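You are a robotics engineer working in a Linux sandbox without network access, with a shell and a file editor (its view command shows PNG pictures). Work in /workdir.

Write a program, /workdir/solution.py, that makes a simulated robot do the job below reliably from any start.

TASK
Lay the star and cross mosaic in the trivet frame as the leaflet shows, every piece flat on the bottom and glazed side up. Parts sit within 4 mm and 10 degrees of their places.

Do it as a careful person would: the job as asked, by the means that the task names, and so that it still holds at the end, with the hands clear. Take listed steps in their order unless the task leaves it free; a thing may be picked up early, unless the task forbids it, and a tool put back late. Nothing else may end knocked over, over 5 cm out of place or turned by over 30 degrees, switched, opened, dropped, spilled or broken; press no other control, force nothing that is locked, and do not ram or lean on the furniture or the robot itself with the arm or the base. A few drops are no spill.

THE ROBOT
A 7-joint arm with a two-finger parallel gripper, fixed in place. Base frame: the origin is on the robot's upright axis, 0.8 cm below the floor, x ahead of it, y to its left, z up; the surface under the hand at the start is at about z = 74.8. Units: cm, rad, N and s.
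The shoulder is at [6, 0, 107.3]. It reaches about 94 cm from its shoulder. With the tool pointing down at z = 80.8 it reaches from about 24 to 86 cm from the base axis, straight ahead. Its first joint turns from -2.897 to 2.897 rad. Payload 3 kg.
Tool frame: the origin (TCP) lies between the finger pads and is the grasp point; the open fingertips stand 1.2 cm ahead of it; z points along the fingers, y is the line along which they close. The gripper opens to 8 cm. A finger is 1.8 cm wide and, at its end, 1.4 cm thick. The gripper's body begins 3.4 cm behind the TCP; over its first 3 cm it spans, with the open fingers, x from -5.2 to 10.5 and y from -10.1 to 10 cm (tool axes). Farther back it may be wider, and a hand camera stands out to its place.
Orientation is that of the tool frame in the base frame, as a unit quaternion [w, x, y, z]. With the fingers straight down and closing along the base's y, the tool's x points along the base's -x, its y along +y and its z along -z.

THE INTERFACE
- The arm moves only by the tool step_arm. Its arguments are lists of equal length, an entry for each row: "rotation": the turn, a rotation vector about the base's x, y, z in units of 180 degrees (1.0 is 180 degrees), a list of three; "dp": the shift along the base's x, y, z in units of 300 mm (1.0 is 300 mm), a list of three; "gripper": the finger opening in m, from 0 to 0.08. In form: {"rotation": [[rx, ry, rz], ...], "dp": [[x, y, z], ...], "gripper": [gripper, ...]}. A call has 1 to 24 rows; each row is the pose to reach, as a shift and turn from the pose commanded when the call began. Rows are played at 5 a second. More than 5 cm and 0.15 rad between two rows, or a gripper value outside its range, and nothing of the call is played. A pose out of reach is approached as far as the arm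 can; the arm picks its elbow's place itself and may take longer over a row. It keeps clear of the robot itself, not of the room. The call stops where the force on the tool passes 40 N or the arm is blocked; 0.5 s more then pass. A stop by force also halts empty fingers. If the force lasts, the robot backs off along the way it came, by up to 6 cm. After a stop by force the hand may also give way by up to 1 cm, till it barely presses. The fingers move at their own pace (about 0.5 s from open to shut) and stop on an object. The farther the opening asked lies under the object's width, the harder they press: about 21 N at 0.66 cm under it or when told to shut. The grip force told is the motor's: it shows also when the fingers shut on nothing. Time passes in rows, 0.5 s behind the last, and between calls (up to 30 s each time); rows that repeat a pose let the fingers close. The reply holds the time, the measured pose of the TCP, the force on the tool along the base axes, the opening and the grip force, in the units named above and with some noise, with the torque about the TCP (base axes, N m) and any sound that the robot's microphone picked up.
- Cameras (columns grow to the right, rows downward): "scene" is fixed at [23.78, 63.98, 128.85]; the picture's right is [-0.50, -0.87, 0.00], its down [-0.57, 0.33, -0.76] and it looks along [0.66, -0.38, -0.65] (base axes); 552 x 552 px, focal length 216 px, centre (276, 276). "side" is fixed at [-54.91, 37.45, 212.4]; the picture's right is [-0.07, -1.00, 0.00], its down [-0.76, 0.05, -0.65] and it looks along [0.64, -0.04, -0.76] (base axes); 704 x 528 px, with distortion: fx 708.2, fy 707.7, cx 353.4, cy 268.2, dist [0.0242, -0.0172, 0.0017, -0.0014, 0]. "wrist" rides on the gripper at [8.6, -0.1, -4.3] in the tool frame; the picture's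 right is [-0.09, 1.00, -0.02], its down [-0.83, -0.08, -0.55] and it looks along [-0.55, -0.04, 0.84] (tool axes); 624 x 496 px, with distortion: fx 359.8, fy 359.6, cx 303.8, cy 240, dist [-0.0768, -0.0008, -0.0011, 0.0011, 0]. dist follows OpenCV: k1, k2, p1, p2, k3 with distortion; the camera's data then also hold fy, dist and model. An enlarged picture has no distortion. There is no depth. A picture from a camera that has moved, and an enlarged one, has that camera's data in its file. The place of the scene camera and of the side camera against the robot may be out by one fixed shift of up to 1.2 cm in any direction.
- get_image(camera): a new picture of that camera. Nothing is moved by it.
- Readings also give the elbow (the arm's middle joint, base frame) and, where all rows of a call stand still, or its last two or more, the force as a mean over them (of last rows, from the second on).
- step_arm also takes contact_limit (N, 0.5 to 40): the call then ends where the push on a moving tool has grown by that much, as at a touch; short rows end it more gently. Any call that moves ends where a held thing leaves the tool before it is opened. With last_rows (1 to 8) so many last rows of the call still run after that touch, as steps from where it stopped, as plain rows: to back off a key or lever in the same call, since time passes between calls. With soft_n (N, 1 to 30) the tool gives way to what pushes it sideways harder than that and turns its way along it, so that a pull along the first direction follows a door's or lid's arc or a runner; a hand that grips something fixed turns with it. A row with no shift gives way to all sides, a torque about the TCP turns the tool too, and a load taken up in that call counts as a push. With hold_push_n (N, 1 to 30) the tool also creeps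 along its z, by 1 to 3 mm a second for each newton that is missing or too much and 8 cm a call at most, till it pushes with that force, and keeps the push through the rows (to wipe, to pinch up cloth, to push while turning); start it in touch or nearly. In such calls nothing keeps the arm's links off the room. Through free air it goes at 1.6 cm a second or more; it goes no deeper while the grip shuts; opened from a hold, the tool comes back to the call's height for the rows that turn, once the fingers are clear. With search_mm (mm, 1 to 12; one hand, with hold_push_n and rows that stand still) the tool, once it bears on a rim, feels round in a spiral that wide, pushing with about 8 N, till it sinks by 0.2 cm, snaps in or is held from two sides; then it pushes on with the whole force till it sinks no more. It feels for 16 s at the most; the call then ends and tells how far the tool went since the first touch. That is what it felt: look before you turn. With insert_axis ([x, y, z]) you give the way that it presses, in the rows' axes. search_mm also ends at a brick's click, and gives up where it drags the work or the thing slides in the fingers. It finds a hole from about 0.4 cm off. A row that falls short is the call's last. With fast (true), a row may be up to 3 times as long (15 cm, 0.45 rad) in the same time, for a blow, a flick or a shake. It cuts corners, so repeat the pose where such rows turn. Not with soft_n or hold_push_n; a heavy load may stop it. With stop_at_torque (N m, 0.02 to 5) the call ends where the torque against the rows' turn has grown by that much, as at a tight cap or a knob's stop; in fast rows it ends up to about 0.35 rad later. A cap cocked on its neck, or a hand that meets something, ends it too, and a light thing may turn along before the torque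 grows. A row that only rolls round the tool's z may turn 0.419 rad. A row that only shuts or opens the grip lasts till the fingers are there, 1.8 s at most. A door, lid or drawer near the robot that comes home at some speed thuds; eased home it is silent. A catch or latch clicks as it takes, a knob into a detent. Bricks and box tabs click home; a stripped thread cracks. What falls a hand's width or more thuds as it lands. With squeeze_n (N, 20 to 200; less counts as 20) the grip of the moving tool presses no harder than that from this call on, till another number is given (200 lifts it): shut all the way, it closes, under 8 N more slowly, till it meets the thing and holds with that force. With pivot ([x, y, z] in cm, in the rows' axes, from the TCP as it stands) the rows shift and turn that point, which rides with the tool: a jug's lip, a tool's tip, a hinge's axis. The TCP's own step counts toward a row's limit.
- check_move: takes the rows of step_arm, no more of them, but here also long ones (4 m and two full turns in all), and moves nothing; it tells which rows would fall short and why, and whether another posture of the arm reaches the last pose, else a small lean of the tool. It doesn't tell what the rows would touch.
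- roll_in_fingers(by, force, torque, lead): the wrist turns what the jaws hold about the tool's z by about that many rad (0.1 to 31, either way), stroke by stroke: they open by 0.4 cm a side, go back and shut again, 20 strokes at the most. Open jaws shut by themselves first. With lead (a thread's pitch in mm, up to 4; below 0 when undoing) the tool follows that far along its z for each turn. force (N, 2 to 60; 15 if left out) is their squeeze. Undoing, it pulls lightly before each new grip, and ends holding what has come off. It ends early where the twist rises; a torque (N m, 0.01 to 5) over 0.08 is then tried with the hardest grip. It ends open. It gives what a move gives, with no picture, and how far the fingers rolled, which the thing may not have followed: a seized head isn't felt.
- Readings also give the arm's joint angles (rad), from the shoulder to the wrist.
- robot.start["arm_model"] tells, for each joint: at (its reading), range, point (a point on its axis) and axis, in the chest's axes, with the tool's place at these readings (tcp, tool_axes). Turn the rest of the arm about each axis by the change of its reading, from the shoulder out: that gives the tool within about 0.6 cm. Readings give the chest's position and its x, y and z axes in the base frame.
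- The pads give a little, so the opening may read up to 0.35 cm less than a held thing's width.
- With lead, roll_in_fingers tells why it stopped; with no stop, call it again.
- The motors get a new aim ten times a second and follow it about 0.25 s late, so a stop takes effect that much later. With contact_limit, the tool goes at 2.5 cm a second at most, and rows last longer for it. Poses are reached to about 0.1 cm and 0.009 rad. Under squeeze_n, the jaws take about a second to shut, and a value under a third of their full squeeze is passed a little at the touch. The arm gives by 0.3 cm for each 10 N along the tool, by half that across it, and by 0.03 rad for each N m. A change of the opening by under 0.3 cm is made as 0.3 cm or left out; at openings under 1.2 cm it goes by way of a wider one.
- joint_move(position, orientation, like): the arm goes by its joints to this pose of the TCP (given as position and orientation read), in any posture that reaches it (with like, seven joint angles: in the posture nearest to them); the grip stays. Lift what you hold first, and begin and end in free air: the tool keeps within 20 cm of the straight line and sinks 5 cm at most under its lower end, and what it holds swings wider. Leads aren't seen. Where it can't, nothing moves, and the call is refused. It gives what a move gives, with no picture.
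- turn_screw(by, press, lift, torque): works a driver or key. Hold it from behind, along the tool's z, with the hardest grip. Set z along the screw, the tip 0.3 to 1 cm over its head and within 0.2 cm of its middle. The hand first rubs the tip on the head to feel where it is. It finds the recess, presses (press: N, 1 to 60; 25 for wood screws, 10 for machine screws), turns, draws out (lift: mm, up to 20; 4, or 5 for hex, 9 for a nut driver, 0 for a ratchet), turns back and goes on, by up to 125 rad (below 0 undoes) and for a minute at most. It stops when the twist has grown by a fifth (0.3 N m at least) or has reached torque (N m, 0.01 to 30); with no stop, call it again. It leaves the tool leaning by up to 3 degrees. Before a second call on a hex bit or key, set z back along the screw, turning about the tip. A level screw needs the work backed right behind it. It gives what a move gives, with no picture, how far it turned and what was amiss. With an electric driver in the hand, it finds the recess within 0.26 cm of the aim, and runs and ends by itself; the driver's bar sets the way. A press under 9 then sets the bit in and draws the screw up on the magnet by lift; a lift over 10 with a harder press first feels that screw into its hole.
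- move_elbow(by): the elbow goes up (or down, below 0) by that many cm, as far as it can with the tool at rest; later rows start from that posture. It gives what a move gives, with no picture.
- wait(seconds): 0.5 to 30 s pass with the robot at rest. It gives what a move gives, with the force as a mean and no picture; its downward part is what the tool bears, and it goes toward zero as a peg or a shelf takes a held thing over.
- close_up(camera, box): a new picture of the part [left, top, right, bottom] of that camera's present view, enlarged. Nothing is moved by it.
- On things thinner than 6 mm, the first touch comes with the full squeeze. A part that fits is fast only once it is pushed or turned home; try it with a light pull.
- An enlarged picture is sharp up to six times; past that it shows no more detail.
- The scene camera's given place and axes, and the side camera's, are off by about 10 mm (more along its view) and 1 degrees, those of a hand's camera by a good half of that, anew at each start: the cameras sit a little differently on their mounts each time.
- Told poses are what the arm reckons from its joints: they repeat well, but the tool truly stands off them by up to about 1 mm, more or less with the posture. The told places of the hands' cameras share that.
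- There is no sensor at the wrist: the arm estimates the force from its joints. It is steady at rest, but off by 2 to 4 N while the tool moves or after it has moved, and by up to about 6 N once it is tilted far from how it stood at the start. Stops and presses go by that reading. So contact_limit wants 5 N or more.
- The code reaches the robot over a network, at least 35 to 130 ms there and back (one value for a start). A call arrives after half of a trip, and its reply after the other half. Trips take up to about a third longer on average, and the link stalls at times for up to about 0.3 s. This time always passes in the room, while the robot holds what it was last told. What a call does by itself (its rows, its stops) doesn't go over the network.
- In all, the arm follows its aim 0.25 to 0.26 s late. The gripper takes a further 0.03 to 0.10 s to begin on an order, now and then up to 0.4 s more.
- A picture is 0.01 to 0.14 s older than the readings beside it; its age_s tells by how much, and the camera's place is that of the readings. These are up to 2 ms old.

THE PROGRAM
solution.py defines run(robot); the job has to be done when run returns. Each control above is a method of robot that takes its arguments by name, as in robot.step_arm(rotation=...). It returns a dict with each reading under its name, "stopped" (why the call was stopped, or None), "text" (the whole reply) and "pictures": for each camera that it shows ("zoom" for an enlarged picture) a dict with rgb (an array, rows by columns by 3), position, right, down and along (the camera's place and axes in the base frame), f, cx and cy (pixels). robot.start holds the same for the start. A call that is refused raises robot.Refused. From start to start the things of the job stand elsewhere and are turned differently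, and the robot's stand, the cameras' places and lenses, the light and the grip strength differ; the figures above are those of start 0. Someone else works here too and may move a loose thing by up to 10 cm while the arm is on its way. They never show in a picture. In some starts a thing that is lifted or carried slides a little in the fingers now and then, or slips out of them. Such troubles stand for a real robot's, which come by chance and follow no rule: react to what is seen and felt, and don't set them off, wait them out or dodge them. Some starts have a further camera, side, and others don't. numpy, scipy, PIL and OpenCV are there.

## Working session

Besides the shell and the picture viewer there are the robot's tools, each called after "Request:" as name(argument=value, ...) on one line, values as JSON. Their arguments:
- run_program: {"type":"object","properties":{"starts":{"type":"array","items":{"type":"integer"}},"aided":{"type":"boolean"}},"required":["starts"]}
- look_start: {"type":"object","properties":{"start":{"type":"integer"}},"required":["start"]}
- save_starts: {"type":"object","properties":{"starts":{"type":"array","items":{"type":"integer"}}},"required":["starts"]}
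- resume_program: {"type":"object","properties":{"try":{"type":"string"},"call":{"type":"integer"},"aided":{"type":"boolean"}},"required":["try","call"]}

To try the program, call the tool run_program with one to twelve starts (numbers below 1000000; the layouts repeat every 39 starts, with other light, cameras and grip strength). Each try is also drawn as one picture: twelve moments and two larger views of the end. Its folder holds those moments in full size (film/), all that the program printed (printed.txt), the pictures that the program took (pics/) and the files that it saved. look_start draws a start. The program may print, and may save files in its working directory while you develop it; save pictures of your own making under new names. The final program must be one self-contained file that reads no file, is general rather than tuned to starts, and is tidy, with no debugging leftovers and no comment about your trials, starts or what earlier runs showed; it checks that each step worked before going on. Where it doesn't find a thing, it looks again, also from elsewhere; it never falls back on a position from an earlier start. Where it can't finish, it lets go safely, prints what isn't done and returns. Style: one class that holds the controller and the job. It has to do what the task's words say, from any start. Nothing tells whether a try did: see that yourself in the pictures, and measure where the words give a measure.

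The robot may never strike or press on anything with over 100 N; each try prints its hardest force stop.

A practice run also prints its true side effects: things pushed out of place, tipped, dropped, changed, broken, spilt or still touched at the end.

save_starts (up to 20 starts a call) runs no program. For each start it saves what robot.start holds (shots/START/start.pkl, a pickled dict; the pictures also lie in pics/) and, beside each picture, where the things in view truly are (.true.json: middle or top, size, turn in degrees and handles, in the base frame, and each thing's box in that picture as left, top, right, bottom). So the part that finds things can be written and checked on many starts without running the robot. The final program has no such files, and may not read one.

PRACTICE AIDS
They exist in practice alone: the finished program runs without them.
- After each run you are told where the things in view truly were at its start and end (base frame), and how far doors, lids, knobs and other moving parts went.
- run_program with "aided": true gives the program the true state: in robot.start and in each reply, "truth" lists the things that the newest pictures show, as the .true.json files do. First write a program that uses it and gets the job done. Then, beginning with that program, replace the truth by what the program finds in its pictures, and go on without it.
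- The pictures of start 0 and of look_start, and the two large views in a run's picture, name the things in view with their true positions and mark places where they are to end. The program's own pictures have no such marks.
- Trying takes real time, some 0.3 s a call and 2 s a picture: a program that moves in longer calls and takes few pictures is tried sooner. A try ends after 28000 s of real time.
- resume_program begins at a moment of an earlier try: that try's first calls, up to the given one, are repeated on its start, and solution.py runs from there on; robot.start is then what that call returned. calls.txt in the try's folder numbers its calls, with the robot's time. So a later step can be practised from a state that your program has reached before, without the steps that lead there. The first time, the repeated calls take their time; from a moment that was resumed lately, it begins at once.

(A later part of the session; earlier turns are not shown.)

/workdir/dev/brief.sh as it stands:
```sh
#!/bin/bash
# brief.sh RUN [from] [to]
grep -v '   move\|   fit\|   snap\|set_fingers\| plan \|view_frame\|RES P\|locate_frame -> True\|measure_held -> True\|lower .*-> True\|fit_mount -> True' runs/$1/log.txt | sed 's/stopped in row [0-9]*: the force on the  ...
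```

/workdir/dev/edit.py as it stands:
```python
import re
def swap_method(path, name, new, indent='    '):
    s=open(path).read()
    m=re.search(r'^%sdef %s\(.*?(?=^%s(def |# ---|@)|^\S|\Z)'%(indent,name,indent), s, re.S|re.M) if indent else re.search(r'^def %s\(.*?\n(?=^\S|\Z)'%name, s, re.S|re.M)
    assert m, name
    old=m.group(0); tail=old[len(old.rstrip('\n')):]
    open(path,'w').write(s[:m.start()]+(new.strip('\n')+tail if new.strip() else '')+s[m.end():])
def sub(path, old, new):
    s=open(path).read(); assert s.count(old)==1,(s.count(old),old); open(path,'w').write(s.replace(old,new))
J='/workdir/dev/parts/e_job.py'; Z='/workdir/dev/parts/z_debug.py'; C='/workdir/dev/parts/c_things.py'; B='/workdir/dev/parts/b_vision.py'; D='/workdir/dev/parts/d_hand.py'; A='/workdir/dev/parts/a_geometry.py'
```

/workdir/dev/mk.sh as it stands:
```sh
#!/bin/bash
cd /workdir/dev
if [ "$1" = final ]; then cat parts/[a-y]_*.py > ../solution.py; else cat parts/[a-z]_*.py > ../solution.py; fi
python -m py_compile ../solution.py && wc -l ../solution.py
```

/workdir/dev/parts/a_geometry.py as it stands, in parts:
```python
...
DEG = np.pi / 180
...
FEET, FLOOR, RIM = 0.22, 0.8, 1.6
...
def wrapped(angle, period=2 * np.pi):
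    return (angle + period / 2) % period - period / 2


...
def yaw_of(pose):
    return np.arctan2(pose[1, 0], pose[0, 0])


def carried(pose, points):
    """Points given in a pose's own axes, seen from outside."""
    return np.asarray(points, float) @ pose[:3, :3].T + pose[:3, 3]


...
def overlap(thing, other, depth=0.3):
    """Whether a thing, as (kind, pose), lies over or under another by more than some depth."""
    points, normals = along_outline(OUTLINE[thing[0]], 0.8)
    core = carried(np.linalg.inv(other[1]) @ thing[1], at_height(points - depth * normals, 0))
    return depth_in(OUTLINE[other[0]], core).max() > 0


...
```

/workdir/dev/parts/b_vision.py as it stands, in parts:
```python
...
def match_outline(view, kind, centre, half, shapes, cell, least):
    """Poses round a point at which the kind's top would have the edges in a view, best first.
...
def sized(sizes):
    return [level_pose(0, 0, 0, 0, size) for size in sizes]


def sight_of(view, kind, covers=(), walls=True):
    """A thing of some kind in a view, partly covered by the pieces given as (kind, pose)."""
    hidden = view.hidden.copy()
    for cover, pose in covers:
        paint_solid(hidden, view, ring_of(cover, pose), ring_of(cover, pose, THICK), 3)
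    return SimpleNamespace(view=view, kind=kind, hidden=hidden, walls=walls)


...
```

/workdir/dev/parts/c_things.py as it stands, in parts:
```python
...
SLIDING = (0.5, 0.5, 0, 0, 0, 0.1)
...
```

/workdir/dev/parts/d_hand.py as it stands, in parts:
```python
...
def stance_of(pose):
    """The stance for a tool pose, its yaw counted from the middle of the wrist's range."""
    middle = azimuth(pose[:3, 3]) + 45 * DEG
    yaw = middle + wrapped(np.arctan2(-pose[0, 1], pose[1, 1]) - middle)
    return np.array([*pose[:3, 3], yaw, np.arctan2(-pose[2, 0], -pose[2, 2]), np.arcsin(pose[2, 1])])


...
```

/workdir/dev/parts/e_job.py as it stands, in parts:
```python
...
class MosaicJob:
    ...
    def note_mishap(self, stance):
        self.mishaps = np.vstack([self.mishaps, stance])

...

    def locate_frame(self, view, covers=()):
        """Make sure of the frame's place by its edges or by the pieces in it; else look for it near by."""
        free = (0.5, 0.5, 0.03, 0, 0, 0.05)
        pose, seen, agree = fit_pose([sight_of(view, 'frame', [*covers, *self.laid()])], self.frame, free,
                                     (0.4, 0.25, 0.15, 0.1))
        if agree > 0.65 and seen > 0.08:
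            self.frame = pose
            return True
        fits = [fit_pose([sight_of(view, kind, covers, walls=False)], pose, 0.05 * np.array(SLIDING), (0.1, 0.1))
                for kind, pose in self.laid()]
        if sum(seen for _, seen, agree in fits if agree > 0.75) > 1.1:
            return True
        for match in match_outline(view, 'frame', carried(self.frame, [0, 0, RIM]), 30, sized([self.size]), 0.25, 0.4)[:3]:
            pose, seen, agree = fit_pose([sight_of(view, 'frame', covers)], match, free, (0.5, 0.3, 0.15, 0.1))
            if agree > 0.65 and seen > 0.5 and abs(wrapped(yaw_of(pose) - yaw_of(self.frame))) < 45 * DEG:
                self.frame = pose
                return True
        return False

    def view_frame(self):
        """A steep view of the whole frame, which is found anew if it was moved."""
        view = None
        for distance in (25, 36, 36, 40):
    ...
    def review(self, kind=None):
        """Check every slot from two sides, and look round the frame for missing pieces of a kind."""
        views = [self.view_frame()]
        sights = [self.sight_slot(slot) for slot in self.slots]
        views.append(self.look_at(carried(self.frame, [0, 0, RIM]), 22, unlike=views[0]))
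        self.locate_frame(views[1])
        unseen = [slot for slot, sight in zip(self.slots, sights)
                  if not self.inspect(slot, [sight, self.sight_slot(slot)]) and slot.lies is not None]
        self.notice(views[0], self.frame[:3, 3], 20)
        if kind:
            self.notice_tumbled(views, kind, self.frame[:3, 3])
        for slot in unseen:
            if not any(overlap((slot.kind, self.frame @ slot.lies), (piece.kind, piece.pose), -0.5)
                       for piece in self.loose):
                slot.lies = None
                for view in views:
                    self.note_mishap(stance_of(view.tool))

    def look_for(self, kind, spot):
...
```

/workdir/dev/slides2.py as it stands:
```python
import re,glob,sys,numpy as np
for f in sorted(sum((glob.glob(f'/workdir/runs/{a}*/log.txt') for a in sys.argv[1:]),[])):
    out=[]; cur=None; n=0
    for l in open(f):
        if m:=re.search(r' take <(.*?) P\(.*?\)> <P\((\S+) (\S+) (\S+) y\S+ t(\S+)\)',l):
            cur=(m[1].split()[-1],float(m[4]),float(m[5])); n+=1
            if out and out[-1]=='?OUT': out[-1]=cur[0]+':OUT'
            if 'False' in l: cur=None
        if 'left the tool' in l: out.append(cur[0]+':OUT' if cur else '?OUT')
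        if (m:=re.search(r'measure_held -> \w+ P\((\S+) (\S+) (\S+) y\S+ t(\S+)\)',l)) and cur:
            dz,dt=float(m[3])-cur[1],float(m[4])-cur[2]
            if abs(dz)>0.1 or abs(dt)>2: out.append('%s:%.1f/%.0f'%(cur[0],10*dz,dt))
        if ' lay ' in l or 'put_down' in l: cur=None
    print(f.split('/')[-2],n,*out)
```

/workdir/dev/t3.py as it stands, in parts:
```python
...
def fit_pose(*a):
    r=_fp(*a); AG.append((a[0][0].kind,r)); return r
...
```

Request:
run_program(starts=[33,11,16,39,40,41,42,43,44,45,46,47], aided=true)

```text
start 33: the program ran to its end; ended at 653 s after 612 calls; force stops 0; side effects: none; picture: runs/021_start33/film.png
truly, at the start (base frame, cm): trivet frame middle [61.2, 18.4, 75.5], turned -32.0 degrees; corner piece middle [54.2, 53.0, 75.3], turned -13.0 degrees; edge piece middle [79.7, -2.9, 75.3], turned -159.0 degrees; star piece middle [46.3, 10.4, 75.3], turned -48.0 degrees; corner piece middle [77.0, -16.0, 75.3], turned -43.0 degrees; edge piece middle [33.8, 31.4, 75.3], turned 174.0 degrees; star piece middle [67.4, -6.9, 75.3], turned -169.0 degrees; corner piece middle [46.4, 21.6, 75.3], turned 14.0 degrees; edge piece middle [45.3, 41.3, 75.3], turned -114.0 degrees; star piece middle [59.6, 39.3, 75.3], turned 166.0 degrees; corner piece middle [84.0, 15.5, 75.3], turned -67.0 degrees; edge piece middle [68.4, 5.4, 75.3], turned -157.0 degrees; star piece middle [75.8, 29.2, 75.3], turned -56.0 degrees; cross piece middle [35.8, 19.6, 75.3], turned 162.0 degrees
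truly, at the end (base frame, cm): trivet frame middle [61.2, 18.4, 75.5], turned -32.0 degrees; corner piece middle [64.7, 14.6, 76.1], turned 57.0 degrees; edge piece middle [67.3, 18.7, 76.1], turned 58.0 degrees; star piece middle [58.6, 20.4, 76.1], turned 103.0 degrees; corner piece middle [61.5, 28.2, 76.1], turned -122.0 degrees; edge piece middle [65.7, 25.5, 76.1], turned 147.0 degrees; star piece middle [64.1, 16.9, 76.1], turned -167.0 degrees; corner piece middle [56.2, 19.8, 76.1], turned -32.0 degrees; edge piece middle [60.5, 17.2, 76.1], turned -32.0 degrees; star piece middle [67.7, 22.4, 76.1], turned 148.0 degrees; corner piece middle [69.9, 22.8, 76.1], turned 148.0 degrees; edge piece middle [58.9, 24.0, 76.1], turned -122.0 degrees; star piece middle [62.1, 25.8, 76.1], turned -77.0 degrees; cross piece middle [63.2, 21.4, 76.1], turned 57.0 degrees; leaflet middle [84.8, 43.9, 88.5], turned -38.0 degrees
All pieces lie flat, at most 1.6 mm off their places.
worst mm/dz/deg [2.3 0.3 1. ]
cpu 48 pics 214 stops 4 MB 216

start 11: the program ran to its end; ended at 770 s after 661 calls; force stops 0; side effects: none; picture: runs/021_start11/film.png
truly, at the start (base frame, cm): trivet frame middle [56.1, 30.4, 75.1], turned -51.0 degrees; corner piece middle [40.6, 37.3, 74.9], turned -165.0 degrees; edge piece middle [33.5, 59.1, 74.9], turned -19.0 degrees; star piece middle [59.5, 3.2, 74.9], turned -84.0 degrees; corner piece middle [72.5, 7.2, 74.9], turned 138.0 degrees; edge piece middle [80.7, 27.9, 74.9], turned -36.0 degrees; star piece middle [42.7, 62.9, 74.9], turned -143.0 degrees; corner piece middle [69.9, -8.1, 74.9], turned 167.0 degrees; edge piece middle [88.0, 12.1, 74.9], turned 24.0 degrees; star piece middle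 [51.2, 53.3, 74.9], turned 171.0 degrees; corner piece middle [85.4, 21.8, 74.9], turned 99.0 degrees; edge piece middle [30.4, 35.9, 74.9], turned -167.0 degrees; star piece middle [49.9, 41.9, 74.9], turned 43.0 degrees; cross piece middle [59.0, 49.1, 74.9], turned 155.0 degrees
truly, at the end (base frame, cm): trivet frame middle [56.1, 30.4, 75.1], turned -51.0 degrees; corner piece middle [58.2, 25.5, 75.7], turned 38.0 degrees; edge piece middle [55.0, 29.6, 75.7], turned -52.0 degrees; star piece middle [63.6, 32.1, 75.7], turned 39.0 degrees; corner piece middle [66.1, 31.9, 75.7], turned 129.0 degrees; edge piece middle [55.8, 36.6, 75.7], turned -142.0 degrees; star piece middle [59.5, 37.4, 75.7], turned 84.0 degrees; corner piece middle [59.7, 39.7, 75.7], turned -142.0 degrees; edge piece middle [62.9, 35.8, 75.7], turned 128.0 degrees; star piece middle [54.2, 33.1, 75.7], turned 174.0 degrees; corner piece middle [51.6, 33.5, 75.7], turned -52.0 degrees; edge piece middle [62.0, 28.7, 75.7], turned 39.0 degrees; star piece middle [58.4, 28.0, 75.7], turned 173.0 degrees; cross piece middle [58.9, 32.6, 75.7], turned -141.0 degrees; leaflet middle [81.1, 54.0, 88.3], turned -48.0 degrees
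All pieces lie flat, at most 2.4 mm off their places.
worst mm/dz/deg [2.1 0.7 1. ]
cpu 47 pics 220 stops 5 MB 218

start 16: the program ran to its end; ended at 651 s after 588 calls; force stops 0; side effects: none; picture: runs/021_start16/film.png
truly, at the start (base frame, cm): trivet frame middle [54.3, 26.7, 75.6], turned -25.0 degrees; corner piece middle [74.7, 26.8, 75.4], turned 47.0 degrees; edge piece middle [79.6, 17.0, 75.4], turned -14.0 degrees; star piece middle [40.7, 35.4, 75.4], turned -146.0 degrees; corner piece middle [67.9, -8.9, 75.4], turned 74.0 degrees; edge piece middle [30.9, 31.8, 75.4], turned -53.0 degrees; star piece middle [51.3, 55.0, 75.4], turned 91.0 degrees; corner piece middle [47.6, 48.1, 75.4], turned -117.0 degrees; edge piece middle [24.4, 37.5, 75.4], turned -97.0 degrees; star piece middle [36.2, 58.2, 75.4], turned -22.0 degrees; corner piece middle [47.5, 40.5, 75.4], turned 6.0 degrees; edge piece middle [70.6, 11.6, 75.4], turned 72.0 degrees; star piece middle [62.2, 43.7, 75.4], turned -22.0 degrees; cross piece middle [73.0, -3.3, 75.4], turned -50.0 degrees; number five tile middle [9.5, 52.1, 79.7], turned -35.0 degrees; sprig tile middle [3.5, 56.3, 79.7], turned -35.0 degrees
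truly, at the end (base frame, cm): trivet frame middle [54.3, 26.7, 75.6], turned -25.0 degrees; corner piece middle [57.9, 23.6, 76.2], turned 66.0 degrees; edge piece middle [57.7, 33.9, 76.2], turned 155.0 degrees; star piece middle [51.5, 28.2, 76.2], turned -160.0 degrees; corner piece middle [53.5, 35.9, 76.2], turned -115.0 degrees; edge piece middle [53.8, 25.4, 76.2], turned -26.0 degrees; star piece middle [57.1, 25.6, 76.2], turned 110.0 degrees; corner piece middle [49.4, 27.5, 76.2], turned -25.0 degrees; edge piece middle [60.0, 27.7, 76.2], turned 64.0 degrees; star piece middle [59.8, 31.2, 76.2], turned -25.0 degrees; corner piece middle [61.9, 31.9, 76.2], turned 154.0 degrees; edge piece middle [51.5, 31.6, 76.2], turned -115.0 degrees; star piece middle [54.2, 33.8, 76.2], turned -25.0 degrees; cross piece middle [55.7, 29.7, 76.2], turned -115.0 degrees; leaflet middle [79.9, 49.4, 87.2], turned -36.0 degrees
All pieces lie flat, at most 2.1 mm off their places.
worst mm/dz/deg [1.6 0.4 1. ]
cpu 49 pics 208 stops 7 MB 215

start 39: the program ran to its end; ended at 729 s after 635 calls; force stops 0; side effects: none; picture: runs/021_start39/film.png
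truly, at the start (base frame, cm): trivet frame middle [57.5, 26.3, 75.6], turned -29.0 degrees; corner piece middle [35.5, 34.4, 75.4], turned -23.0 degrees; edge piece middle [46.5, 63.6, 75.4], turned 100.0 degrees; star piece middle [27.9, 42.4, 75.4], turned 152.0 degrees; corner piece middle [71.1, 42.0, 75.4], turned 16.0 degrees; edge piece middle [67.1, 11.6, 75.4], turned -110.0 degrees; star piece middle [40.8, 31.5, 75.4], turned -47.0 degrees; corner piece middle [65.6, 1.9, 75.4], turned -161.0 degrees; edge piece middle [73.1, 7.6, 75.4], turned -27.0 degrees; star piece middle [56.5, 45.8, 75.4], turned -3.0 degrees; corner piece middle [75.2, -7.2, 75.4], turned -164.0 degrees; edge piece middle [46.8, 18.9, 75.4], turned -106.0 degrees; star piece middle [43.2, 48.3, 75.4], turned 154.0 degrees; cross piece middle [73.4, 18.3, 75.4], turned -155.0 degrees
truly, at the end (base frame, cm): trivet frame middle [57.5, 26.3, 75.6], turned -29.0 degrees; corner piece middle [52.7, 27.5, 76.2], turned -29.0 degrees; edge piece middle [56.8, 25.2, 76.2], turned -30.0 degrees; star piece middle [54.9, 28.0, 76.2], turned 105.0 degrees; corner piece middle [65.6, 31.1, 76.2], turned 151.0 degrees; edge piece middle [63.3, 27.0, 76.2], turned 61.0 degrees; star piece middle [57.9, 33.5, 76.2], turned -74.0 degrees; corner piece middle [61.0, 23.0, 76.2], turned 60.0 degrees; edge piece middle [61.4, 33.4, 76.2], turned 150.0 degrees; star piece middle [63.4, 30.4, 76.2], turned 16.0 degrees; corner piece middle [57.3, 35.7, 76.2], turned -120.0 degrees; edge piece middle [55.0, 31.6, 76.2], turned -120.0 degrees; star piece middle [60.4, 25.0, 76.2], turned 105.0 degrees; cross piece middle [59.1, 29.3, 76.2], turned 151.0 degrees; leaflet middle [81.1, 52.5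, 88.4], turned -41.0 degrees
All pieces lie flat, at most 1.8 mm off their places.
worst mm/dz/deg [1.8 0.7 1. ]
cpu 49 pics 218 stops 5 MB 217

start 40: the program ran to its end; ended at 942 s after 838 calls; force stops 0; side effects: none; picture: runs/021_start40/film.png
truly, at the start (base frame, cm): trivet frame middle [71.5, 33.3, 75.7], turned -24.0 degrees; corner piece middle [49.3, 64.9, 75.5], turned 103.0 degrees; edge piece middle [56.1, 39.7, 75.5], turned 96.0 degrees; star piece middle [89.0, 11.8, 75.5], turned -71.0 degrees; corner piece middle [77.1, -0.1, 75.5], turned 11.0 degrees; edge piece middle [67.2, 55.2, 75.5], turned 162.0 degrees; star piece middle [34.9, 36.2, 75.5], turned -144.0 degrees; corner piece middle [34.3, 47.0, 75.5], turned 30.0 degrees; edge piece middle [78.2, 8.6, 75.5], turned 56.0 degrees; star piece middle [52.9, 57.2, 75.5], turned 120.0 degrees; corner piece middle [57.2, 19.9, 75.5], turned 78.0 degrees; edge piece middle [84.2, 18.5, 75.5], turned 86.0 degrees; star piece middle [49.1, 36.4, 75.5], turned -129.0 degrees; cross piece middle [51.7, 25.2, 75.5], turned -158.0 degrees; number five tile middle [23.5, 56.8, 79.7], turned -37.0 degrees; sprig tile middle [17.5, 61.2, 79.7], turned -37.0 degrees
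truly, at the end (base frame, cm): trivet frame middle [71.4, 31.9, 75.7], turned -20.0 degrees; corner piece middle [65.9, 32.3, 76.3], turned -19.0 degrees; edge piece middle [70.9, 30.6, 76.3], turned -21.0 degrees; star piece middle [77.0, 37.4, 76.3], turned -65.0 degrees; corner piece middle [69.6, 42.0, 76.3], turned -110.0 degrees; edge piece middle [74.4, 40.2, 76.3], turned 160.0 degrees; star piece middle [74.7, 31.0, 76.3], turned 114.0 degrees; corner piece middle [79.2, 38.6, 76.3], turned 159.0 degrees; edge piece middle [67.8, 37.2, 76.3], turned -112.0 degrees; star piece middle [68.3, 33.5, 76.3], turned 115.0 degrees; corner piece middle [75.6, 28.8, 76.3], turned 70.0 degrees; edge piece middle [77.5, 33.7, 76.3], turned 68.0 degrees; star piece middle [70.6, 39.8, 76.3], turned -111.0 degrees; cross piece middle [72.6, 35.4, 76.3], turned 160.0 degrees; leaflet middle [91.3, 57.0, 87.4], turned -40.0 degrees
All pieces lie flat, at most 2.0 mm off their places.
worst mm/dz/deg [1.6 0.2 2. ]
cpu 70 pics 293 stops 7 MB 221

start 41: the program ran to its end; ended at 731 s after 697 calls; force stops 0; side effects: none; picture: runs/021_start41/film.png
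truly, at the start (base frame, cm): trivet frame middle [38.7, 51.0, 74.0], turned -37.0 degrees; corner piece middle [9.1, 73.0, 73.9], turned -45.0 degrees; edge piece middle [68.6, 37.8, 73.9], turned 146.0 degrees; star piece middle [14.8, 54.0, 73.9], turned -112.0 degrees; corner piece middle [53.4, 60.3, 73.9], turned -4.0 degrees; edge piece middle [25.4, 76.1, 73.9], turned -179.0 degrees; star piece middle [49.0, 34.3, 73.9], turned 39.0 degrees; corner piece middle [46.4, 66.4, 73.9], turned 134.0 degrees; edge piece middle [46.0, 26.0, 73.9], turned -169.0 degrees; star piece middle [24.2, 58.9, 73.9], turned -85.0 degrees; corner piece middle [31.5, 37.2, 73.9], turned 124.0 degrees; edge piece middle [3.5, 60.5, 73.9], turned -140.0 degrees; star piece middle [57.5, 54.7, 73.9], turned -69.0 degrees; cross piece middle [60.5, 27.2, 73.9], turned 125.0 degrees; leaflet middle [64.4, 69.6, 87.6], turned -45.0 degrees
truly, at the end (base frame, cm): trivet frame middle [38.7, 51.0, 74.0], turned -37.0 degrees; corner piece middle [34.3, 52.7, 74.6], turned -38.0 degrees; edge piece middle [38.0, 50.0, 74.6], turned -37.0 degrees; star piece middle [44.9, 54.2, 74.6], turned -127.0 degrees; corner piece middle [39.9, 59.9, 74.6], turned -127.0 degrees; edge piece middle [43.5, 57.2, 74.6], turned 142.0 degrees; star piece middle [41.2, 49.4, 74.6], turned -127.0 degrees; corner piece middle [47.1, 54.5, 74.6], turned 143.0 degrees; edge piece middle [37.0, 56.3, 74.6], turned -127.0 degrees; star piece middle [36.5, 53.1, 74.6], turned -37.0 degrees; corner piece middle [41.5, 47.1, 74.6], turned 53.0 degrees; edge piece middle [44.3, 50.9, 74.6], turned 53.0 degrees; star piece middle [40.1, 57.8, 74.6], turned -37.0 degrees; cross piece middle [40.7, 53.6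, 74.6], turned 53.0 degrees; leaflet middle [64.4, 69.6, 87.6], turned -45.0 degrees
All pieces lie flat, at most 1.5 mm off their places.
worst mm/dz/deg [1.8 0.1 1. ]
cpu 58 pics 251 stops 4 MB 219

start 42: the program ran to its end; ended at 1004 s after 819 calls; force stops 0; side effects: none; picture: runs/021_start42/film.png
truly, at the start (base frame, cm): trivet frame middle [70.3, 17.3, 74.4], turned -54.0 degrees; corner piece middle [57.9, 35.3, 74.2], turned 92.0 degrees; edge piece middle [43.1, 48.0, 74.2], turned 98.0 degrees; star piece middle [62.3, 46.1, 74.2], turned 43.0 degrees; corner piece middle [83.5, 25.5, 74.2], turned -114.0 degrees; edge piece middle [67.4, 36.6, 74.2], turned 176.0 degrees; star piece middle [51.6, 11.2, 74.2], turned 105.0 degrees; corner piece middle [31.6, 35.1, 74.2], turned -18.0 degrees; edge piece middle [51.9, 41.3, 74.2], turned 29.0 degrees; star piece middle [75.7, -8.9, 74.2], turned -172.0 degrees; corner piece middle [62.1, 0.3, 74.2], turned 134.0 degrees; edge piece middle [92.4, 13.1, 74.2], turned -81.0 degrees; star piece middle [46.1, 27.8, 74.2], turned -7.0 degrees; cross piece middle [94.2, 3.7, 74.2], turned -108.0 degrees; number five tile middle [22.5, 59.7, 78.7], turned -44.0 degrees; sprig tile middle [16.8, 65.1, 78.7], turned -44.0 degrees
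truly, at the end (base frame, cm): trivet frame middle [75.4, 10.6, 74.4], turned -52.0 degrees; corner piece middle [77.3, 5.7, 75.0], turned 41.0 degrees; edge piece middle [74.3, 9.7, 75.0], turned -51.0 degrees; star piece middle [82.8, 12.3, 75.0], turned 38.0 degrees; corner piece middle [85.2, 12.0, 75.0], turned 129.0 degrees; edge piece middle [81.2, 9.0, 75.0], turned 38.0 degrees; star piece middle [78.8, 17.5, 75.0], turned 83.0 degrees; corner piece middle [71.0, 13.6, 75.0], turned -52.0 degrees; edge piece middle [75.1, 16.8, 75.0], turned -142.0 degrees; star piece middle [73.5, 13.5, 75.0], turned 83.0 degrees; corner piece middle [79.0, 19.9, 75.0], turned -142.0 degrees; edge piece middle [82.1, 16.0, 75.0], turned 128.0 degrees; star piece middle [77.6, 8.2, 75.0], turned 83.0 degrees; cross piece middle [78.2, 12.9, 75.0], turned -142.0 degrees; leaflet middle [93.0, 41.5, 87.6], turned -49.0 degrees
All pieces lie flat, at most 2.0 mm off their places.
worst mm/dz/deg [2.1 0.4 3. ]
cpu 69 pics 245 stops 8 MB 220

start 43: the program ran to its end; ended at 660 s after 629 calls; force stops 0; side effects: none; picture: runs/021_start43/film.png
truly, at the start (base frame, cm): trivet frame middle [62.0, 28.8, 75.6], turned -54.0 degrees; corner piece middle [73.4, 13.6, 75.4], turned -35.0 degrees; edge piece middle [20.1, 46.9, 75.4], turned 159.0 degrees; star piece middle [44.1, 59.9, 75.4], turned -5.0 degrees; corner piece middle [77.1, 5.6, 75.4], turned 127.0 degrees; edge piece middle [68.5, 17.4, 75.4], turned -94.0 degrees; star piece middle [39.6, 35.6, 75.4], turned -146.0 degrees; corner piece middle [40.9, 73.6, 75.4], turned 44.0 degrees; edge piece middle [40.8, 49.1, 75.4], turned -135.0 degrees; star piece middle [55.1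, 57.7, 75.4], turned 10.0 degrees; corner piece middle [32.2, 60.2, 75.4], turned -56.0 degrees; edge piece middle [79.6, 19.1, 75.4], turned -86.0 degrees; star piece middle [60.4, 10.2, 75.4], turned -99.0 degrees; cross piece middle [53.6, 66.7, 75.4], turned -124.0 degrees; number five tile middle [5.7, 62.6, 79.3], turned -49.0 degrees; sprig tile middle [1.2, 67.8, 79.3], turned -49.0 degrees
truly, at the end (base frame, cm): trivet frame middle [62.0, 28.8, 75.6], turned -54.0 degrees; corner piece middle [63.8, 24.0, 76.2], turned 37.0 degrees; edge piece middle [60.9, 28.0, 76.2], turned -54.0 degrees; star piece middle [69.3, 30.1, 76.2], turned -54.0 degrees; corner piece middle [71.6, 29.8, 76.2], turned 126.0 degrees; edge piece middle [67.6, 26.9, 76.2], turned 37.0 degrees; star piece middle [65.5, 35.4, 76.2], turned -143.0 degrees; corner piece middle [65.8, 37.6, 76.2], turned -144.0 degrees; edge piece middle [68.6, 33.7, 76.2], turned 126.0 degrees; star piece middle [60.3, 31.6, 76.2], turned -99.0 degrees; corner piece middle [58.0, 31.9, 76.2], turned -54.0 degrees; edge piece middle [62.0, 34.8, 76.2], turned -144.0 degrees; star piece middle [64.1, 26.4, 76.2], turned -144.0 degrees; cross piece middle [64.8, 30.8, 76.2], turned 126.0 degrees; leaflet middle [81.8, 60.6, 87.5], turned -43.0 degrees
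All pieces lie flat, at most 1.0 mm off their places.
worst mm/dz/deg [1.4 0.  1. ]
cpu 48 pics 218 stops 4 MB 216

start 44: the program ran to its end; ended at 751 s after 679 calls; force stops 0; side effects: none; picture: runs/021_start44/film.png
truly, at the start (base frame, cm): trivet frame middle [60.6, 27.4, 74.9], turned -126.0 degrees; corner piece middle [71.3, 5.7, 74.7], turned -49.0 degrees; edge piece middle [38.4, 53.9, 74.7], turned 124.0 degrees; star piece middle [36.6, 27.3, 74.7], turned 84.0 degrees; corner piece middle [29.6, 48.3, 74.7], turned 59.0 degrees; edge piece middle [45.0, 17.1, 74.7], turned 140.0 degrees; star piece middle [84.1, 19.4, 74.7], turned -38.0 degrees; corner piece middle [51.5, 47.6, 74.7], turned -109.0 degrees; edge piece middle [23.8, 40.9, 74.7], turned 171.0 degrees; star piece middle [34.1, 35.7, 74.7], turned 127.0 degrees; corner piece middle [51.9, 10.0, 74.7], turned 173.0 degrees; edge piece middle [42.0, 39.7, 74.7], turned -129.0 degrees; star piece middle [65.7, 43.0, 74.7], turned 127.0 degrees; cross piece middle [88.0, 8.3, 74.7], turned 81.0 degrees
truly, at the end (base frame, cm): trivet frame middle [60.6, 27.4, 74.9], turned -126.0 degrees; corner piece middle [70.9, 26.5, 75.6], turned 144.0 degrees; edge piece middle [60.7, 21.1, 75.6], turned -36.0 degrees; star piece middle [64.4, 20.6, 75.6], turned 144.0 degrees; corner piece middle [56.5, 24.1, 75.6], turned -36.0 degrees; edge piece middle [67.8, 22.4, 75.6], turned 54.0 degrees; star piece middle [58.9, 24.5, 75.6], turned -36.0 degrees; corner piece middle [62.4, 32.7, 75.6], turned -126.0 degrees; edge piece middle [66.7, 29.4, 75.6], turned 144.0 degrees; star piece middle [62.9, 30.0, 75.6], turned 99.0 degrees; corner piece middle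 [64.9, 18.0, 75.6], turned 53.0 degrees; edge piece middle [59.4, 28.3, 75.6], turned -126.0 degrees; star piece middle [68.3, 26.1, 75.6], turned 54.0 degrees; cross piece middle [63.6, 25.3, 75.6], turned -36.0 degrees; leaflet middle [86.4, 49.4, 86.6], turned -40.0 degrees
All pieces lie flat, at most 2.0 mm off their places.
worst mm/dz/deg [2.7 0.1 1. ]
cpu 52 pics 243 stops 5 MB 218

start 45: the program ran to its end; ended at 704 s after 654 calls; force stops 0; side effects: none; picture: runs/021_start45/film.png
truly, at the start (base frame, cm): trivet frame middle [50.4, 31.6, 75.3], turned 148.0 degrees; corner piece middle [41.1, 42.6, 75.2], turned -58.0 degrees; edge piece middle [48.3, 13.8, 75.2], turned 146.0 degrees; star piece middle [58.7, 19.8, 75.2], turned -85.0 degrees; corner piece middle [70.0, 34.3, 75.2], turned 60.0 degrees; edge piece middle [67.9, 3.0, 75.2], turned -150.0 degrees; star piece middle [40.8, 52.3, 75.2], turned 4.0 degrees; corner piece middle [70.3, 10.1, 75.2], turned 76.0 degrees; edge piece middle [49.0, 51.0, 75.2], turned -66.0 degrees; star piece middle [79.4, 9.0, 75.2], turned -70.0 degrees; corner piece middle [44.2, 60.6, 75.2], turned 26.0 degrees; edge piece middle [32.9, 34.6, 75.2], turned -178.0 degrees; star piece middle [15.4, 38.8, 75.2], turned -81.0 degrees; cross piece middle [75.4, 26.2, 75.2], turned 134.0 degrees
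truly, at the end (base frame, cm): trivet frame middle [50.4, 31.6, 75.3], turned 148.0 degrees; corner piece middle [47.2, 35.0, 75.9], turned -122.0 degrees; edge piece middle [51.1, 32.6, 75.9], turned 148.0 degrees; star piece middle [52.9, 29.7, 75.9], turned -122.0 degrees; corner piece middle [50.2, 22.4, 75.9], turned 60.0 degrees; edge piece middle [44.7, 31.2, 75.9], turned -122.0 degrees; star piece middle [47.7, 33.0, 75.9], turned 13.0 degrees; corner piece middle [55.0, 30.3, 75.9], turned 148.0 degrees; edge piece middle [46.2, 24.8, 75.9], turned -31.0 degrees; star piece middle [44.5, 27.8, 75.9], turned -122.0 degrees; corner piece middle [42.4, 27.2, 75.9], turned -33.0 degrees; edge piece middle [52.5, 26.3, 75.9], turned 58.0 degrees; star piece middle [49.6, 24.5, 75.9], turned 59.0 degrees; cross piece middle [48.6, 28.8, 75.9], turned 58.0 degrees; leaflet middle [76.9, 55.0, 86.9], turned -33.0 degrees
All pieces lie flat, at most 1.9 mm off their places.
worst mm/dz/deg [2.2 0.4 2. ]
cpu 53 pics 242 stops 7 MB 218

start 46: the program ran to its end; ended at 770 s after 688 calls; force stops 0; side effects: none; picture: runs/021_start46/film.png
truly, at the start (base frame, cm): trivet frame middle [60.2, 33.2, 74.0], turned -50.0 degrees; corner piece middle [52.1, 58.7, 73.8], turned 2.0 degrees; edge piece middle [45.2, 66.6, 73.8], turned 143.0 degrees; star piece middle [25.5, 54.0, 73.8], turned -67.0 degrees; corner piece middle [51.7, 12.5, 73.8], turned 120.0 degrees; edge piece middle [92.4, 18.2, 73.8], turned -54.0 degrees; star piece middle [59.8, 9.0, 73.8], turned -110.0 degrees; corner piece middle [65.4, 16.9, 73.8], turned 28.0 degrees; edge piece middle [36.0, 62.0, 73.8], turned 84.0 degrees; star piece middle [76.8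, 11.9, 73.8], turned 68.0 degrees; corner piece middle [31.8, 40.6, 73.8], turned -51.0 degrees; edge piece middle [20.4, 49.3, 73.8], turned -82.0 degrees; star piece middle [40.5, 39.6, 73.8], turned 43.0 degrees; cross piece middle [68.9, 1.0, 73.8], turned -144.0 degrees; number five tile middle [8.0, 60.3, 78.1], turned -46.0 degrees; thumb nut middle [14.5, 65.0, 73.8], turned -61.0 degrees
truly, at the end (base frame, cm): trivet frame middle [60.2, 33.2, 74.0], turned -50.0 degrees; corner piece middle [62.3, 28.6, 74.6], turned 41.0 degrees; edge piece middle [56.1, 42.8, 74.7], turned -138.0 degrees; star piece middle [25.5, 54.0, 73.8], turned -67.0 degrees; corner piece middle [69.9, 35.0, 74.6], turned 129.0 degrees; edge piece middle [59.8, 39.4, 74.6], turned -140.0 degrees; star piece middle [59.8, 9.0, 73.8], turned -110.0 degrees; corner piece middle [63.5, 42.5, 74.6], turned -139.0 degrees; edge piece middle [59.2, 32.3, 74.6], turned -49.0 degrees; star piece middle [76.8, 11.9, 73.8], turned 68.0 degrees; corner piece middle [55.8, 36.2, 74.6], turned -49.0 degrees; edge piece middle [66.2, 31.8, 74.6], turned 40.0 degrees; star piece middle [40.5, 39.6, 73.8], turned 43.0 degrees; cross piece middle [68.9, 1.0, 73.8], turned -144.0 degrees; thumb nut middle [14.5, 65.0, 73.8], turned -61.0 degrees; number five tile middle [8.0, 60.3, 78.1], turned -46.0 degrees
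The job is not finished: no edge was found that lies glazed side up.
Not in place: edge, blue star, blue star, yellow star, yellow star, cross.
worst mm/dz/deg [350.1   8.3  90. ]
cpu 70 pics 273 stops 4 MB 219

start 47: the program ran to its end; ended at 735 s after 643 calls; force stops 0; side effects: none; picture: runs/021_start47/film.png
truly, at the start (base frame, cm): trivet frame middle [51.6, 24.0, 74.4], turned -34.0 degrees; corner piece middle [44.8, 11.3, 74.2], turned 35.0 degrees; edge piece middle [26.9, 36.2, 74.2], turned 70.0 degrees; star piece middle [22.8, 27.4, 74.2], turned 134.0 degrees; corner piece middle [78.6, 12.4, 74.2], turned -33.0 degrees; edge piece middle [46.7, 41.7, 74.2], turned 91.0 degrees; star piece middle [64.3, -1.3, 74.2], turned 71.0 degrees; corner piece middle [51.2, 7.6, 74.2], turned 162.0 degrees; edge piece middle [59.1, 13.1, 74.2], turned 41.0 degrees; star piece middle [71.0, 21.3, 74.2], turned 151.0 degrees; corner piece middle [50.8, 1.5, 74.2], turned 88.0 degrees; edge piece middle [13.9, 45.0, 74.2], turned 8.0 degrees; star piece middle [61.5, 6.6, 74.2], turned 41.0 degrees; cross piece middle [76.9, -4.2, 74.2], turned -82.0 degrees; leaflet middle [73.3, 48.8, 87.9], turned -44.0 degrees
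truly, at the end (base frame, cm): trivet frame middle [51.6, 24.0, 74.4], turned -34.0 degrees; corner piece middle [47.2, 25.5, 75.0], turned -34.0 degrees; edge piece middle [50.9, 22.9, 75.0], turned -34.0 degrees; star piece middle [57.6, 27.6, 75.0], turned -169.0 degrees; corner piece middle [54.8, 20.5, 75.0], turned 56.0 degrees; edge piece middle [49.6, 29.3, 75.0], turned -123.0 degrees; star piece middle [54.3, 22.6, 75.0], turned -169.0 degrees; corner piece middle [59.6, 28.1, 75.0], turned 146.0 degrees; edge piece middle [57.2, 24.3, 75.0], turned 57.0 degrees; star piece middle [49.2, 25.9, 75.0], turned -124.0 degrees; corner piece middle [52.1, 33.1, 75.0], turned -124.0 degrees; edge piece middle [56.0, 30.5, 75.0], turned 146.0 degrees; star piece middle [52.6, 30.9, 75.0], turned 56.0 degrees; cross piece middle [53.4, 26.7, 75.0], turned 146.0 degrees; leaflet middle [73.3, 48.8, 87.9], turned -44.0 degrees
All pieces lie flat, at most 1.8 mm off their places.
worst mm/dz/deg [2.4 0.2 1. ]
cpu 48 pics 216 stops 6 MB 216
```

```bash
cd /workdir && cat > dev/flow.sh <<'E'
#!/bin/bash
for d in runs/$1_start*; do r=$(basename $d); echo -n "== $r "; W=400 dev/brief.sh $r | sed -n '/ survey /,$p' | awk '{ if ($3=="!!") { if ($4=="INJECT") printf "\n  %s INJECT %s %s: ", $1,$5,$NF; else printf "%s ", ($0 ~ /left the tool/ ? "SLIPOUT" : "stop") } else if ($3=="take"||$3=="lay"||$3=="lower") printf "%s%s ", $3, ($0 ~ /-> True/ ? "" : "-F"); else if ($3=="survey") printf "survey%s ", $6; else if ($3!="notice_tumbled" && $3!="resting_place" && $3!="SCORE" && $3!="note_mishap") printf "%s ", $3 }' | sed 's/take lay /. /g; s/review look_for/RL/g; s/roomier_place slide/SHOVE/g'; echo; done
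E
chmod +x dev/flow.sh; dev/flow.sh 021; python3 dev/slides2.py 021; for f in runs/01[1-9]_*/log.txt runs/02*/log.txt; do awk '/ plan \[/{k=$4} /left the tool/{print k}' $f; done | sort | uniq -c
```

```text
== 021_start11 survey13 take-F look_for . slide . slide . stop slide . . . take 
  378.6 INJECT edge 0.94: RL . SHOVE locate_frame look_for . . take 
  551.0 INJECT blue 2.80: inspect RL . . take 
  667.3 INJECT yellow 2.72: RL . . review 
== 021_start16 survey13 . slide . . stop slide slide . take stop lay . take 
  350.4 INJECT edge 6.75: RL . take 
  423.1 INJECT edge 0.29: RL slide . take 
  503.3 INJECT blue 0.13: RL stop slide . . . review 
== 021_start33 survey13 . slide . slide . slide . slide . . . . take-F look_for take 
  445.2 INJECT blue 7.59: RL . take 
  504.5 INJECT blue 0.78: inspect RL . . . take 
  628.8 INJECT cross 0.33: RL review 
== 021_start39 survey13 . slide . . . slide . . . take 
  389.5 INJECT edge 3.14: RL . take SLIPOUT lay-F look_for . take 
  523.2 INJECT blue 3.03: RL . slide take 
  603.6 INJECT yellow 8.88: inspect RL . . . review 
== 021_start40 survey13 . . . . slide . . take 
  337.8 INJECT edge 0.27: RL stop slide take 
  387.5 INJECT edge 7.43: RL roomier_place stop slide look_for take-F inspect inspect inspect inspect inspect inspect RL take put_down look_for slide inspect review . slide slide slide take stop lay . take 
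  725.4 INJECT blue 0.62: RL slide . . take lower-F lay . review 
== 021_start41 survey13 . . . slide SHOVE RL take put_down look_for . . . . take 
  424.2 INJECT edge 8.54: RL SHOVE look_for . . . take 
  577.9 INJECT yellow 3.51: RL . take 
  636.6 INJECT yellow 8.60: RL . . review 
== 021_start42 survey13 . slide . slide . slide take put_down look_for . stop slide slide slide take stop lay . . SHOVE look_for SHOVE look_for take stop put_down look_for . take 
  637.2 INJECT yellow 0.44: RL . slide take 
  723.5 INJECT yellow 0.81: RL slide slide take 
  800.9 INJECT blue 2.41: inspect RL . slide . SHOVE look_for . review 
== 021_start43 survey13 . slide . . . slide . . . . . take 
  443.3 INJECT blue 1.34: RL . take 
  503.6 INJECT yellow 3.57: inspect RL . take lower-F lay take 
  610.3 INJECT cross 2.13: RL . review 
== 021_start44 survey13 . . . . . . . . take 
  403.7 INJECT yellow 3.38: inspect RL . take 
  475.7 INJECT yellow 2.49: RL . stop slide take 
  560.1 INJECT blue 2.49: RL . . inspect review take put_down look_for . review 
== 021_start45 survey13 . . . stop slide . . take stop lay . take 
  372.2 INJECT edge 6.88: RL SHOVE RL take stop lay take 
  464.9 INJECT blue 8.59: RL . . . take 
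  619.1 INJECT yellow 3.37: inspect RL . . review 
== 021_start46 survey13 . . stop slide . . slide take stop lay . take 
  343.2 INJECT edge 2.64: RL SHOVE look_for take put_down look_for . review RL RL RL RL look_for locate_frame look_for look_for look_for locate_frame look_for 
== 021_start47 survey13 . . . . . take stop lower-F lay . take 
  378.5 INJECT edge 0.60: RL . slide SLIPOUT take-F look_for . . take 
  562.1 INJECT yellow 1.69: inspect RL . . take 
  667.0 INJECT cross 2.35: RL . review 
021_start11 17 star:-1.1/0
021_start16 14 cross:-1.2/0
021_start33 16 corner:-1.2/1 edge:-1.2/1 star:-1.2/0
021_start39 17 corner:2.9/3 star:OUT
021_start40 18 corner:1.2/2 edge:1.7/4 corner:3.4/1 star:4.0/0
021_start41 17 corner:2.5/4 edge:3.4/1
021_start42 17
021_start43 16 edge:1.7/3 edge:0.4/3 star:2.7/0
021_start44 17 corner:1.3/3 corner:1.9/3 edge:1.6/2 star:0.1/-2
021_start45 16 corner:3.8/5 corner:2.8/4 star:4.8/0
021_start46 9
021_start47 17 corner:3.5/3 edge:1.9/4 star:OUT
      6 [<blue
      1 [<cross
      1 [<edge
      4 [<yellow
```

```bash
cd /workdir && grep -v '   move\|snap\|RES P' runs/021_start40/log.txt | awk '$1>386 && $1<520' | sed 's/stopped in row [0-9]*: the force on the tool changed by as much as was asked.*along[^[]*/TOUCH /; s/ t0.0//g' | cut -c1-190
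```

```text
 387.5 c308 set_fingers 0 -> 0.00
 387.5 c308 !! INJECT edge n 7 back 7.43
 394.4 c314    fit frame [-0.22  0.05 -0.02  0.    0.    0.01] [0.62] [0.99]
 394.4 c314 locate_frame -> True P(72.97 36.75 74.80 y-23.8)
 394.4 c314 view_frame -> view86
 410.9 c337    fit frame [ 0.24 -0.21  0.09  0.    0.   -0.  ] [0.6] [0.99]
 410.9 c337 locate_frame -> True P(72.98 36.72 74.81 y-23.8)
 410.9 c350 notice_tumbled [view86, view100] edge [72.98 36.72 74.81] -> None [<edge P(72.26 48.47 74.64 y158.8 t38.4)>]
 410.9 c350 review edge -> None
 434.2 c362    fit frame [-0.05  0.22 -0.09  0.    0.   -0.  ] [0.44] [0.95]
 434.2 c362 locate_frame -> True P(72.99 36.74 74.80 y-23.8)
 434.2 c362 notice_tumbled [view114, view115] edge [71.16 47.36 76.03] -> None [<edge P(72.32 48.50 74.54 y158.6 t37.3)>]
 434.2 c362 look_for edge S(71.16 47.36 80.23 y69.1 l10.0 r0.0) -> None
 434.2 c362 plan [<edge P(72.32 48.50 74.54 y158.6 t37.3)>] -> [<edge P(72.32 48.50 74.54 y158.6 t37.3)>, None, None, None]
 434.2 c362 roomier_place <edge P(72.32 48.50 74.54 y158.6 t37.3)> -> P(65.75 50.89 74.54 y158.6 t37.3)
 442.2 c365 !! STOP S(72.67 48.47 78.13 y196.1 l-20.0 r0.0) at S(72.71 48.48 78.59 y196.2 l-20.1 r-0.0) TOUCH [1.80, 0.00, -0.40] []
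 452.7 c368 slide <edge P(72.32 48.50 74.54 y158.6 t37.3)> P(72.32 48.50 74.54 y158.6 t37.3) P(65.75 50.89 74.54 y158.6 t37.3) -> True
 457.7 c374    fit frame [-1.47 -0.29 -0.15  0.    0.    0.2 ] [0.61] [0.98]
 457.7 c374 locate_frame -> True P(72.83 36.77 74.78 y-22.7)
 457.7 c374 notice_tumbled [view116, view117] edge [65.69 50.74 76.03] -> None [<edge P(70.47 49.11 74.80 y163.2 t35.8)>]
 457.7 c374 look_for edge [65.69 50.74 76.26] -> None
 457.7 c374 plan [<edge P(70.47 49.11 74.80 y163.2 t35.8)>] -> [<edge P(70.47 49.11 74.80 y163.2 t35.8)>, <P(-0.42 -1.67 1.84 y180.0 t35.0) 3.12 12.27>, None, None]
 462.3 c377    fit edge [-0.31  0.13 -0.1   0.01 -0.05 -0.03] [0.7] [0.94]
 468.5 c380 set_fingers 0 -> 0.00
 468.5 c380 note_mishap S(69.61 48.67 77.35 y162.7 l-35.2 r15.0) -> None
 469.6 c381 set_fingers 4.52 -> 4.51
 471.4 c382 take <edge P(70.50 49.09 74.80 y162.9 t35.9)> <P(-0.42 -1.67 1.84 y180.0 t35.0) 3.12 12.27> -> False
 474.8 c386    fit frame [ 2.36  0.01 -0.03  0.    0.    0.43] [0.66] [0.71]
 474.8 c386 locate_frame -> True P(73.06 36.68 74.78 y-20.2)
 474.8 c386 view_frame -> view119
 479.6 c402    fit frame [ 0.5  -0.29  0.23  0.    0.   -0.  ] [0.66] [0.72]
 479.6 c402 locate_frame -> True P(73.10 36.63 74.80 y-20.2)
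 479.6 c404 inspect corner 1 [view121, view135] RES None dz 0.00 FIT [-3.29  2.51  0.    0.    0.   -0.25] [1. 1.] [0.58 0.61] off 0
 479.6 c405 inspect corner 2 [view122, view136] RES None dz 0.00 FIT [ 0.8  -1.28  0.    0.    0.   -0.01] [1. 1.] [0.47 0.47] off 0
 479.6 c406 inspect corner 3 [view123, view137] RES None dz 0.03 FIT [0.02 0.06 0.24 0.02 0.04 0.  ] [1. 1.] [0.43 0.44] off 0
 479.6 c407 inspect edge 4 [view124, view138] RES None dz 0.26 FIT [ 0.21  1.   -1.22  1.26 -0.1   0.05] [1. 1.] [0.39 0.41] off 0
 479.6 c408 inspect edge 5 [view125, view139] RES None dz 0.02 FIT [-3.09 -0.1   0.13 -0.12  0.04 -0.01] [1. 1.] [0.66 0.58] off 0
 479.6 c410 inspect edge 7 [view127, view141] RES None dz 0.03 FIT [ 4.3   0.07  0.22 -0.04 -0.02  0.01] [1. 1.] [0.97 1.  ] off 0
 479.6 c415 notice_tumbled [view119, view133] edge [73.1  36.63 74.8 ] -> None [<edge P(72.42 49.06 74.83 y-154.6)>]
 479.6 c415 note_mishap S(63.80 39.58 90.47 y162.4 l-36.0 r0.1) -> None
 479.6 c415 note_mishap S(70.99 37.20 90.50 y162.7 l-5.9 r-0.0) -> None
 479.6 c415 note_mishap S(63.80 39.58 90.47 y162.4 l-36.0 r0.1) -> None
 479.6 c415 note_mishap S(70.99 37.20 90.50 y162.7 l-5.9 r-0.0) -> None
 479.6 c415 note_mishap S(63.80 39.58 90.47 y162.4 l-36.0 r0.1) -> None
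 479.6 c415 note_mishap S(70.99 37.20 90.50 y162.7 l-5.9 r-0.0) -> None
 479.6 c415 note_mishap S(63.80 39.58 90.47 y162.4 l-36.0 r0.1) -> None
 479.6 c415 note_mishap S(70.99 37.20 90.50 y162.7 l-5.9 r-0.0) -> None
 479.6 c415 note_mishap S(63.80 39.58 90.47 y162.4 l-36.0 r0.1) -> None
 479.6 c415 note_mishap S(70.99 37.20 90.50 y162.7 l-5.9 r-0.0) -> None
 479.6 c415 note_mishap S(63.80 39.58 90.47 y162.4 l-36.0 r0.1) -> None
 479.6 c415 note_mishap S(70.99 37.20 90.50 y162.7 l-5.9 r-0.0) -> None
 479.6 c415 review edge -> None
 491.8 c421    fit frame [ 0.05  0.09  0.02  0.    0.   -0.  ] [0.78] [0.73]
 491.8 c421 locate_frame -> True P(73.11 36.64 74.81 y-20.2)
 491.8 c421 notice_tumbled [view147, view148] edge [70.43 48.9  76.03] -> None [<edge P(72.47 49.02 74.83 y-154.6)>, <edge P(66.35 38.12 75.65 y-110.5)>]
 491.8 c421 look_for edge [70.43 48.9  76.51] -> None
 491.8 c421 plan [<edge P(66.35 38.12 75.65 y-110.5)>] -> [<edge P(66.35 38.12 75.65 y-110.5)>, <P(2.01 -0.00 1.96 y-90.0) 1.77 0.00>, <edge P(0.00 -6.40 0.80 y0.0)>, P(0.00 -6.40 0.80 y0.0)
 501.1 c425    fit edge [ 0.01  0.05  0.26  0.13  0.02 -0.03] [1.] [0.97]
 507.7 c428 set_fingers 0 -> 1.66
 509.3 c429 take <edge P(66.35 38.11 75.68 y-110.6 t0.7)> <P(2.01 -0.00 1.96 y-90.0) 1.77 0.00> -> True
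 509.3 c429 resting_place -> P(56.91 46.40 74.83 y-110.0)
 513.2 c433 measure_held -> True P(2.00 0.00 2.00 y-89.9 t0.3) 0.98 [0.97]
 519.2 c435 set_fingers 2.46 -> 2.46
```

```bash
cd /workdir && python3 - <<'E'
exec(open('dev/edit.py').read())
swap_method(J,'locate_frame','''
    def locate_frame(self, view, covers=()):
        """Fit the frame in a view, wherever near its last place it now is. False if its place isn't sure."""
        def fit(frame):
            laid = [(kind, frame @ np.linalg.inv(self.frame) @ pose) for kind, pose in self.laid()]
            return fit_pose([sight_of(view, 'frame', [*covers, *laid])], frame, (0.5, 0.5, 0.03, 0, 0, 0.05),
                            (0.45, 0.25, 0.15, 0.1))

        frame, seen, agree = fit(self.frame)
        best = agree if seen > 0.08 else 0
        if best < 0.88:
            for match in match_outline(view, 'frame', carried(frame, [0, 0, RIM]), 30, sized([self.size]), 0.25, 0.4)[:3]:
                match, seen, agree = fit(match)
                if seen > 0.35 and agree > best + 0.1 and abs(wrapped(yaw_of(match) - yaw_of(frame))) < 45 * DEG:
                    frame, best = match, agree
        if best > 0.65:
            self.frame = frame
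            return True
        pieces = [fit_pose([sight_of(view, kind, covers, walls=False)], pose, 0.05 * np.array(SLIDING), (0.1, 0.1))
                  for kind, pose in self.laid()]
        return sum(seen for _, seen, agree in pieces if agree > 0.75) > 1.1
''')
sub(J,'''        for slot in unseen:
            if not any(overlap((slot.kind, self.frame @ slot.lies), (piece.kind, piece.pose), -0.5)
                       for piece in self.loose):
                slot.lies = None
                for view in views:
                    self.note_mishap(stance_of(view.tool))
''','''        emptied = [slot for slot in unseen
                   if not any(overlap((slot.kind, self.frame @ slot.lies), (piece.kind, piece.pose), -0.5)
                              for piece in self.loose)]
        for slot in emptied:
            slot.lies = None
        if emptied:
            self.note_mishap([stance_of(view.tool) for view in views])
''')
E
dev/mk.sh; grep -h 'locate_frame -> True' runs/0{17,18,19,20,21}_start*/log.txt | wc -l
for d in runs/0{14,16,17,18,19,20,21}_start*; do [ -f $d/log.txt ] && python3 - $d <<'E'
import sys,re,numpy as np
a=np.array([[float(x) for x in m] for m in re.findall(r'([\d.]+) c\d+ locate_frame -> True P\(([-\d.]+) ([-\d.]+) [-\d.]+ y([-\d.]+)',open(sys.argv[1]+'/log.txt').read())])
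if len(a)>1:
    d=np.diff(a,axis=0)
    for t,x in zip(a[1:,0],d):
        if np.hypot(*x[1:3])>0.6: print(sys.argv[1],t,x[1:].round(1))
E
done
```

```text
1581 ../solution.py
2067
runs/016_start8 1372.2 [ 0.6 -0.2 -1.2]
runs/021_start40 537.3 [-0.4 -1.2  0. ]
```

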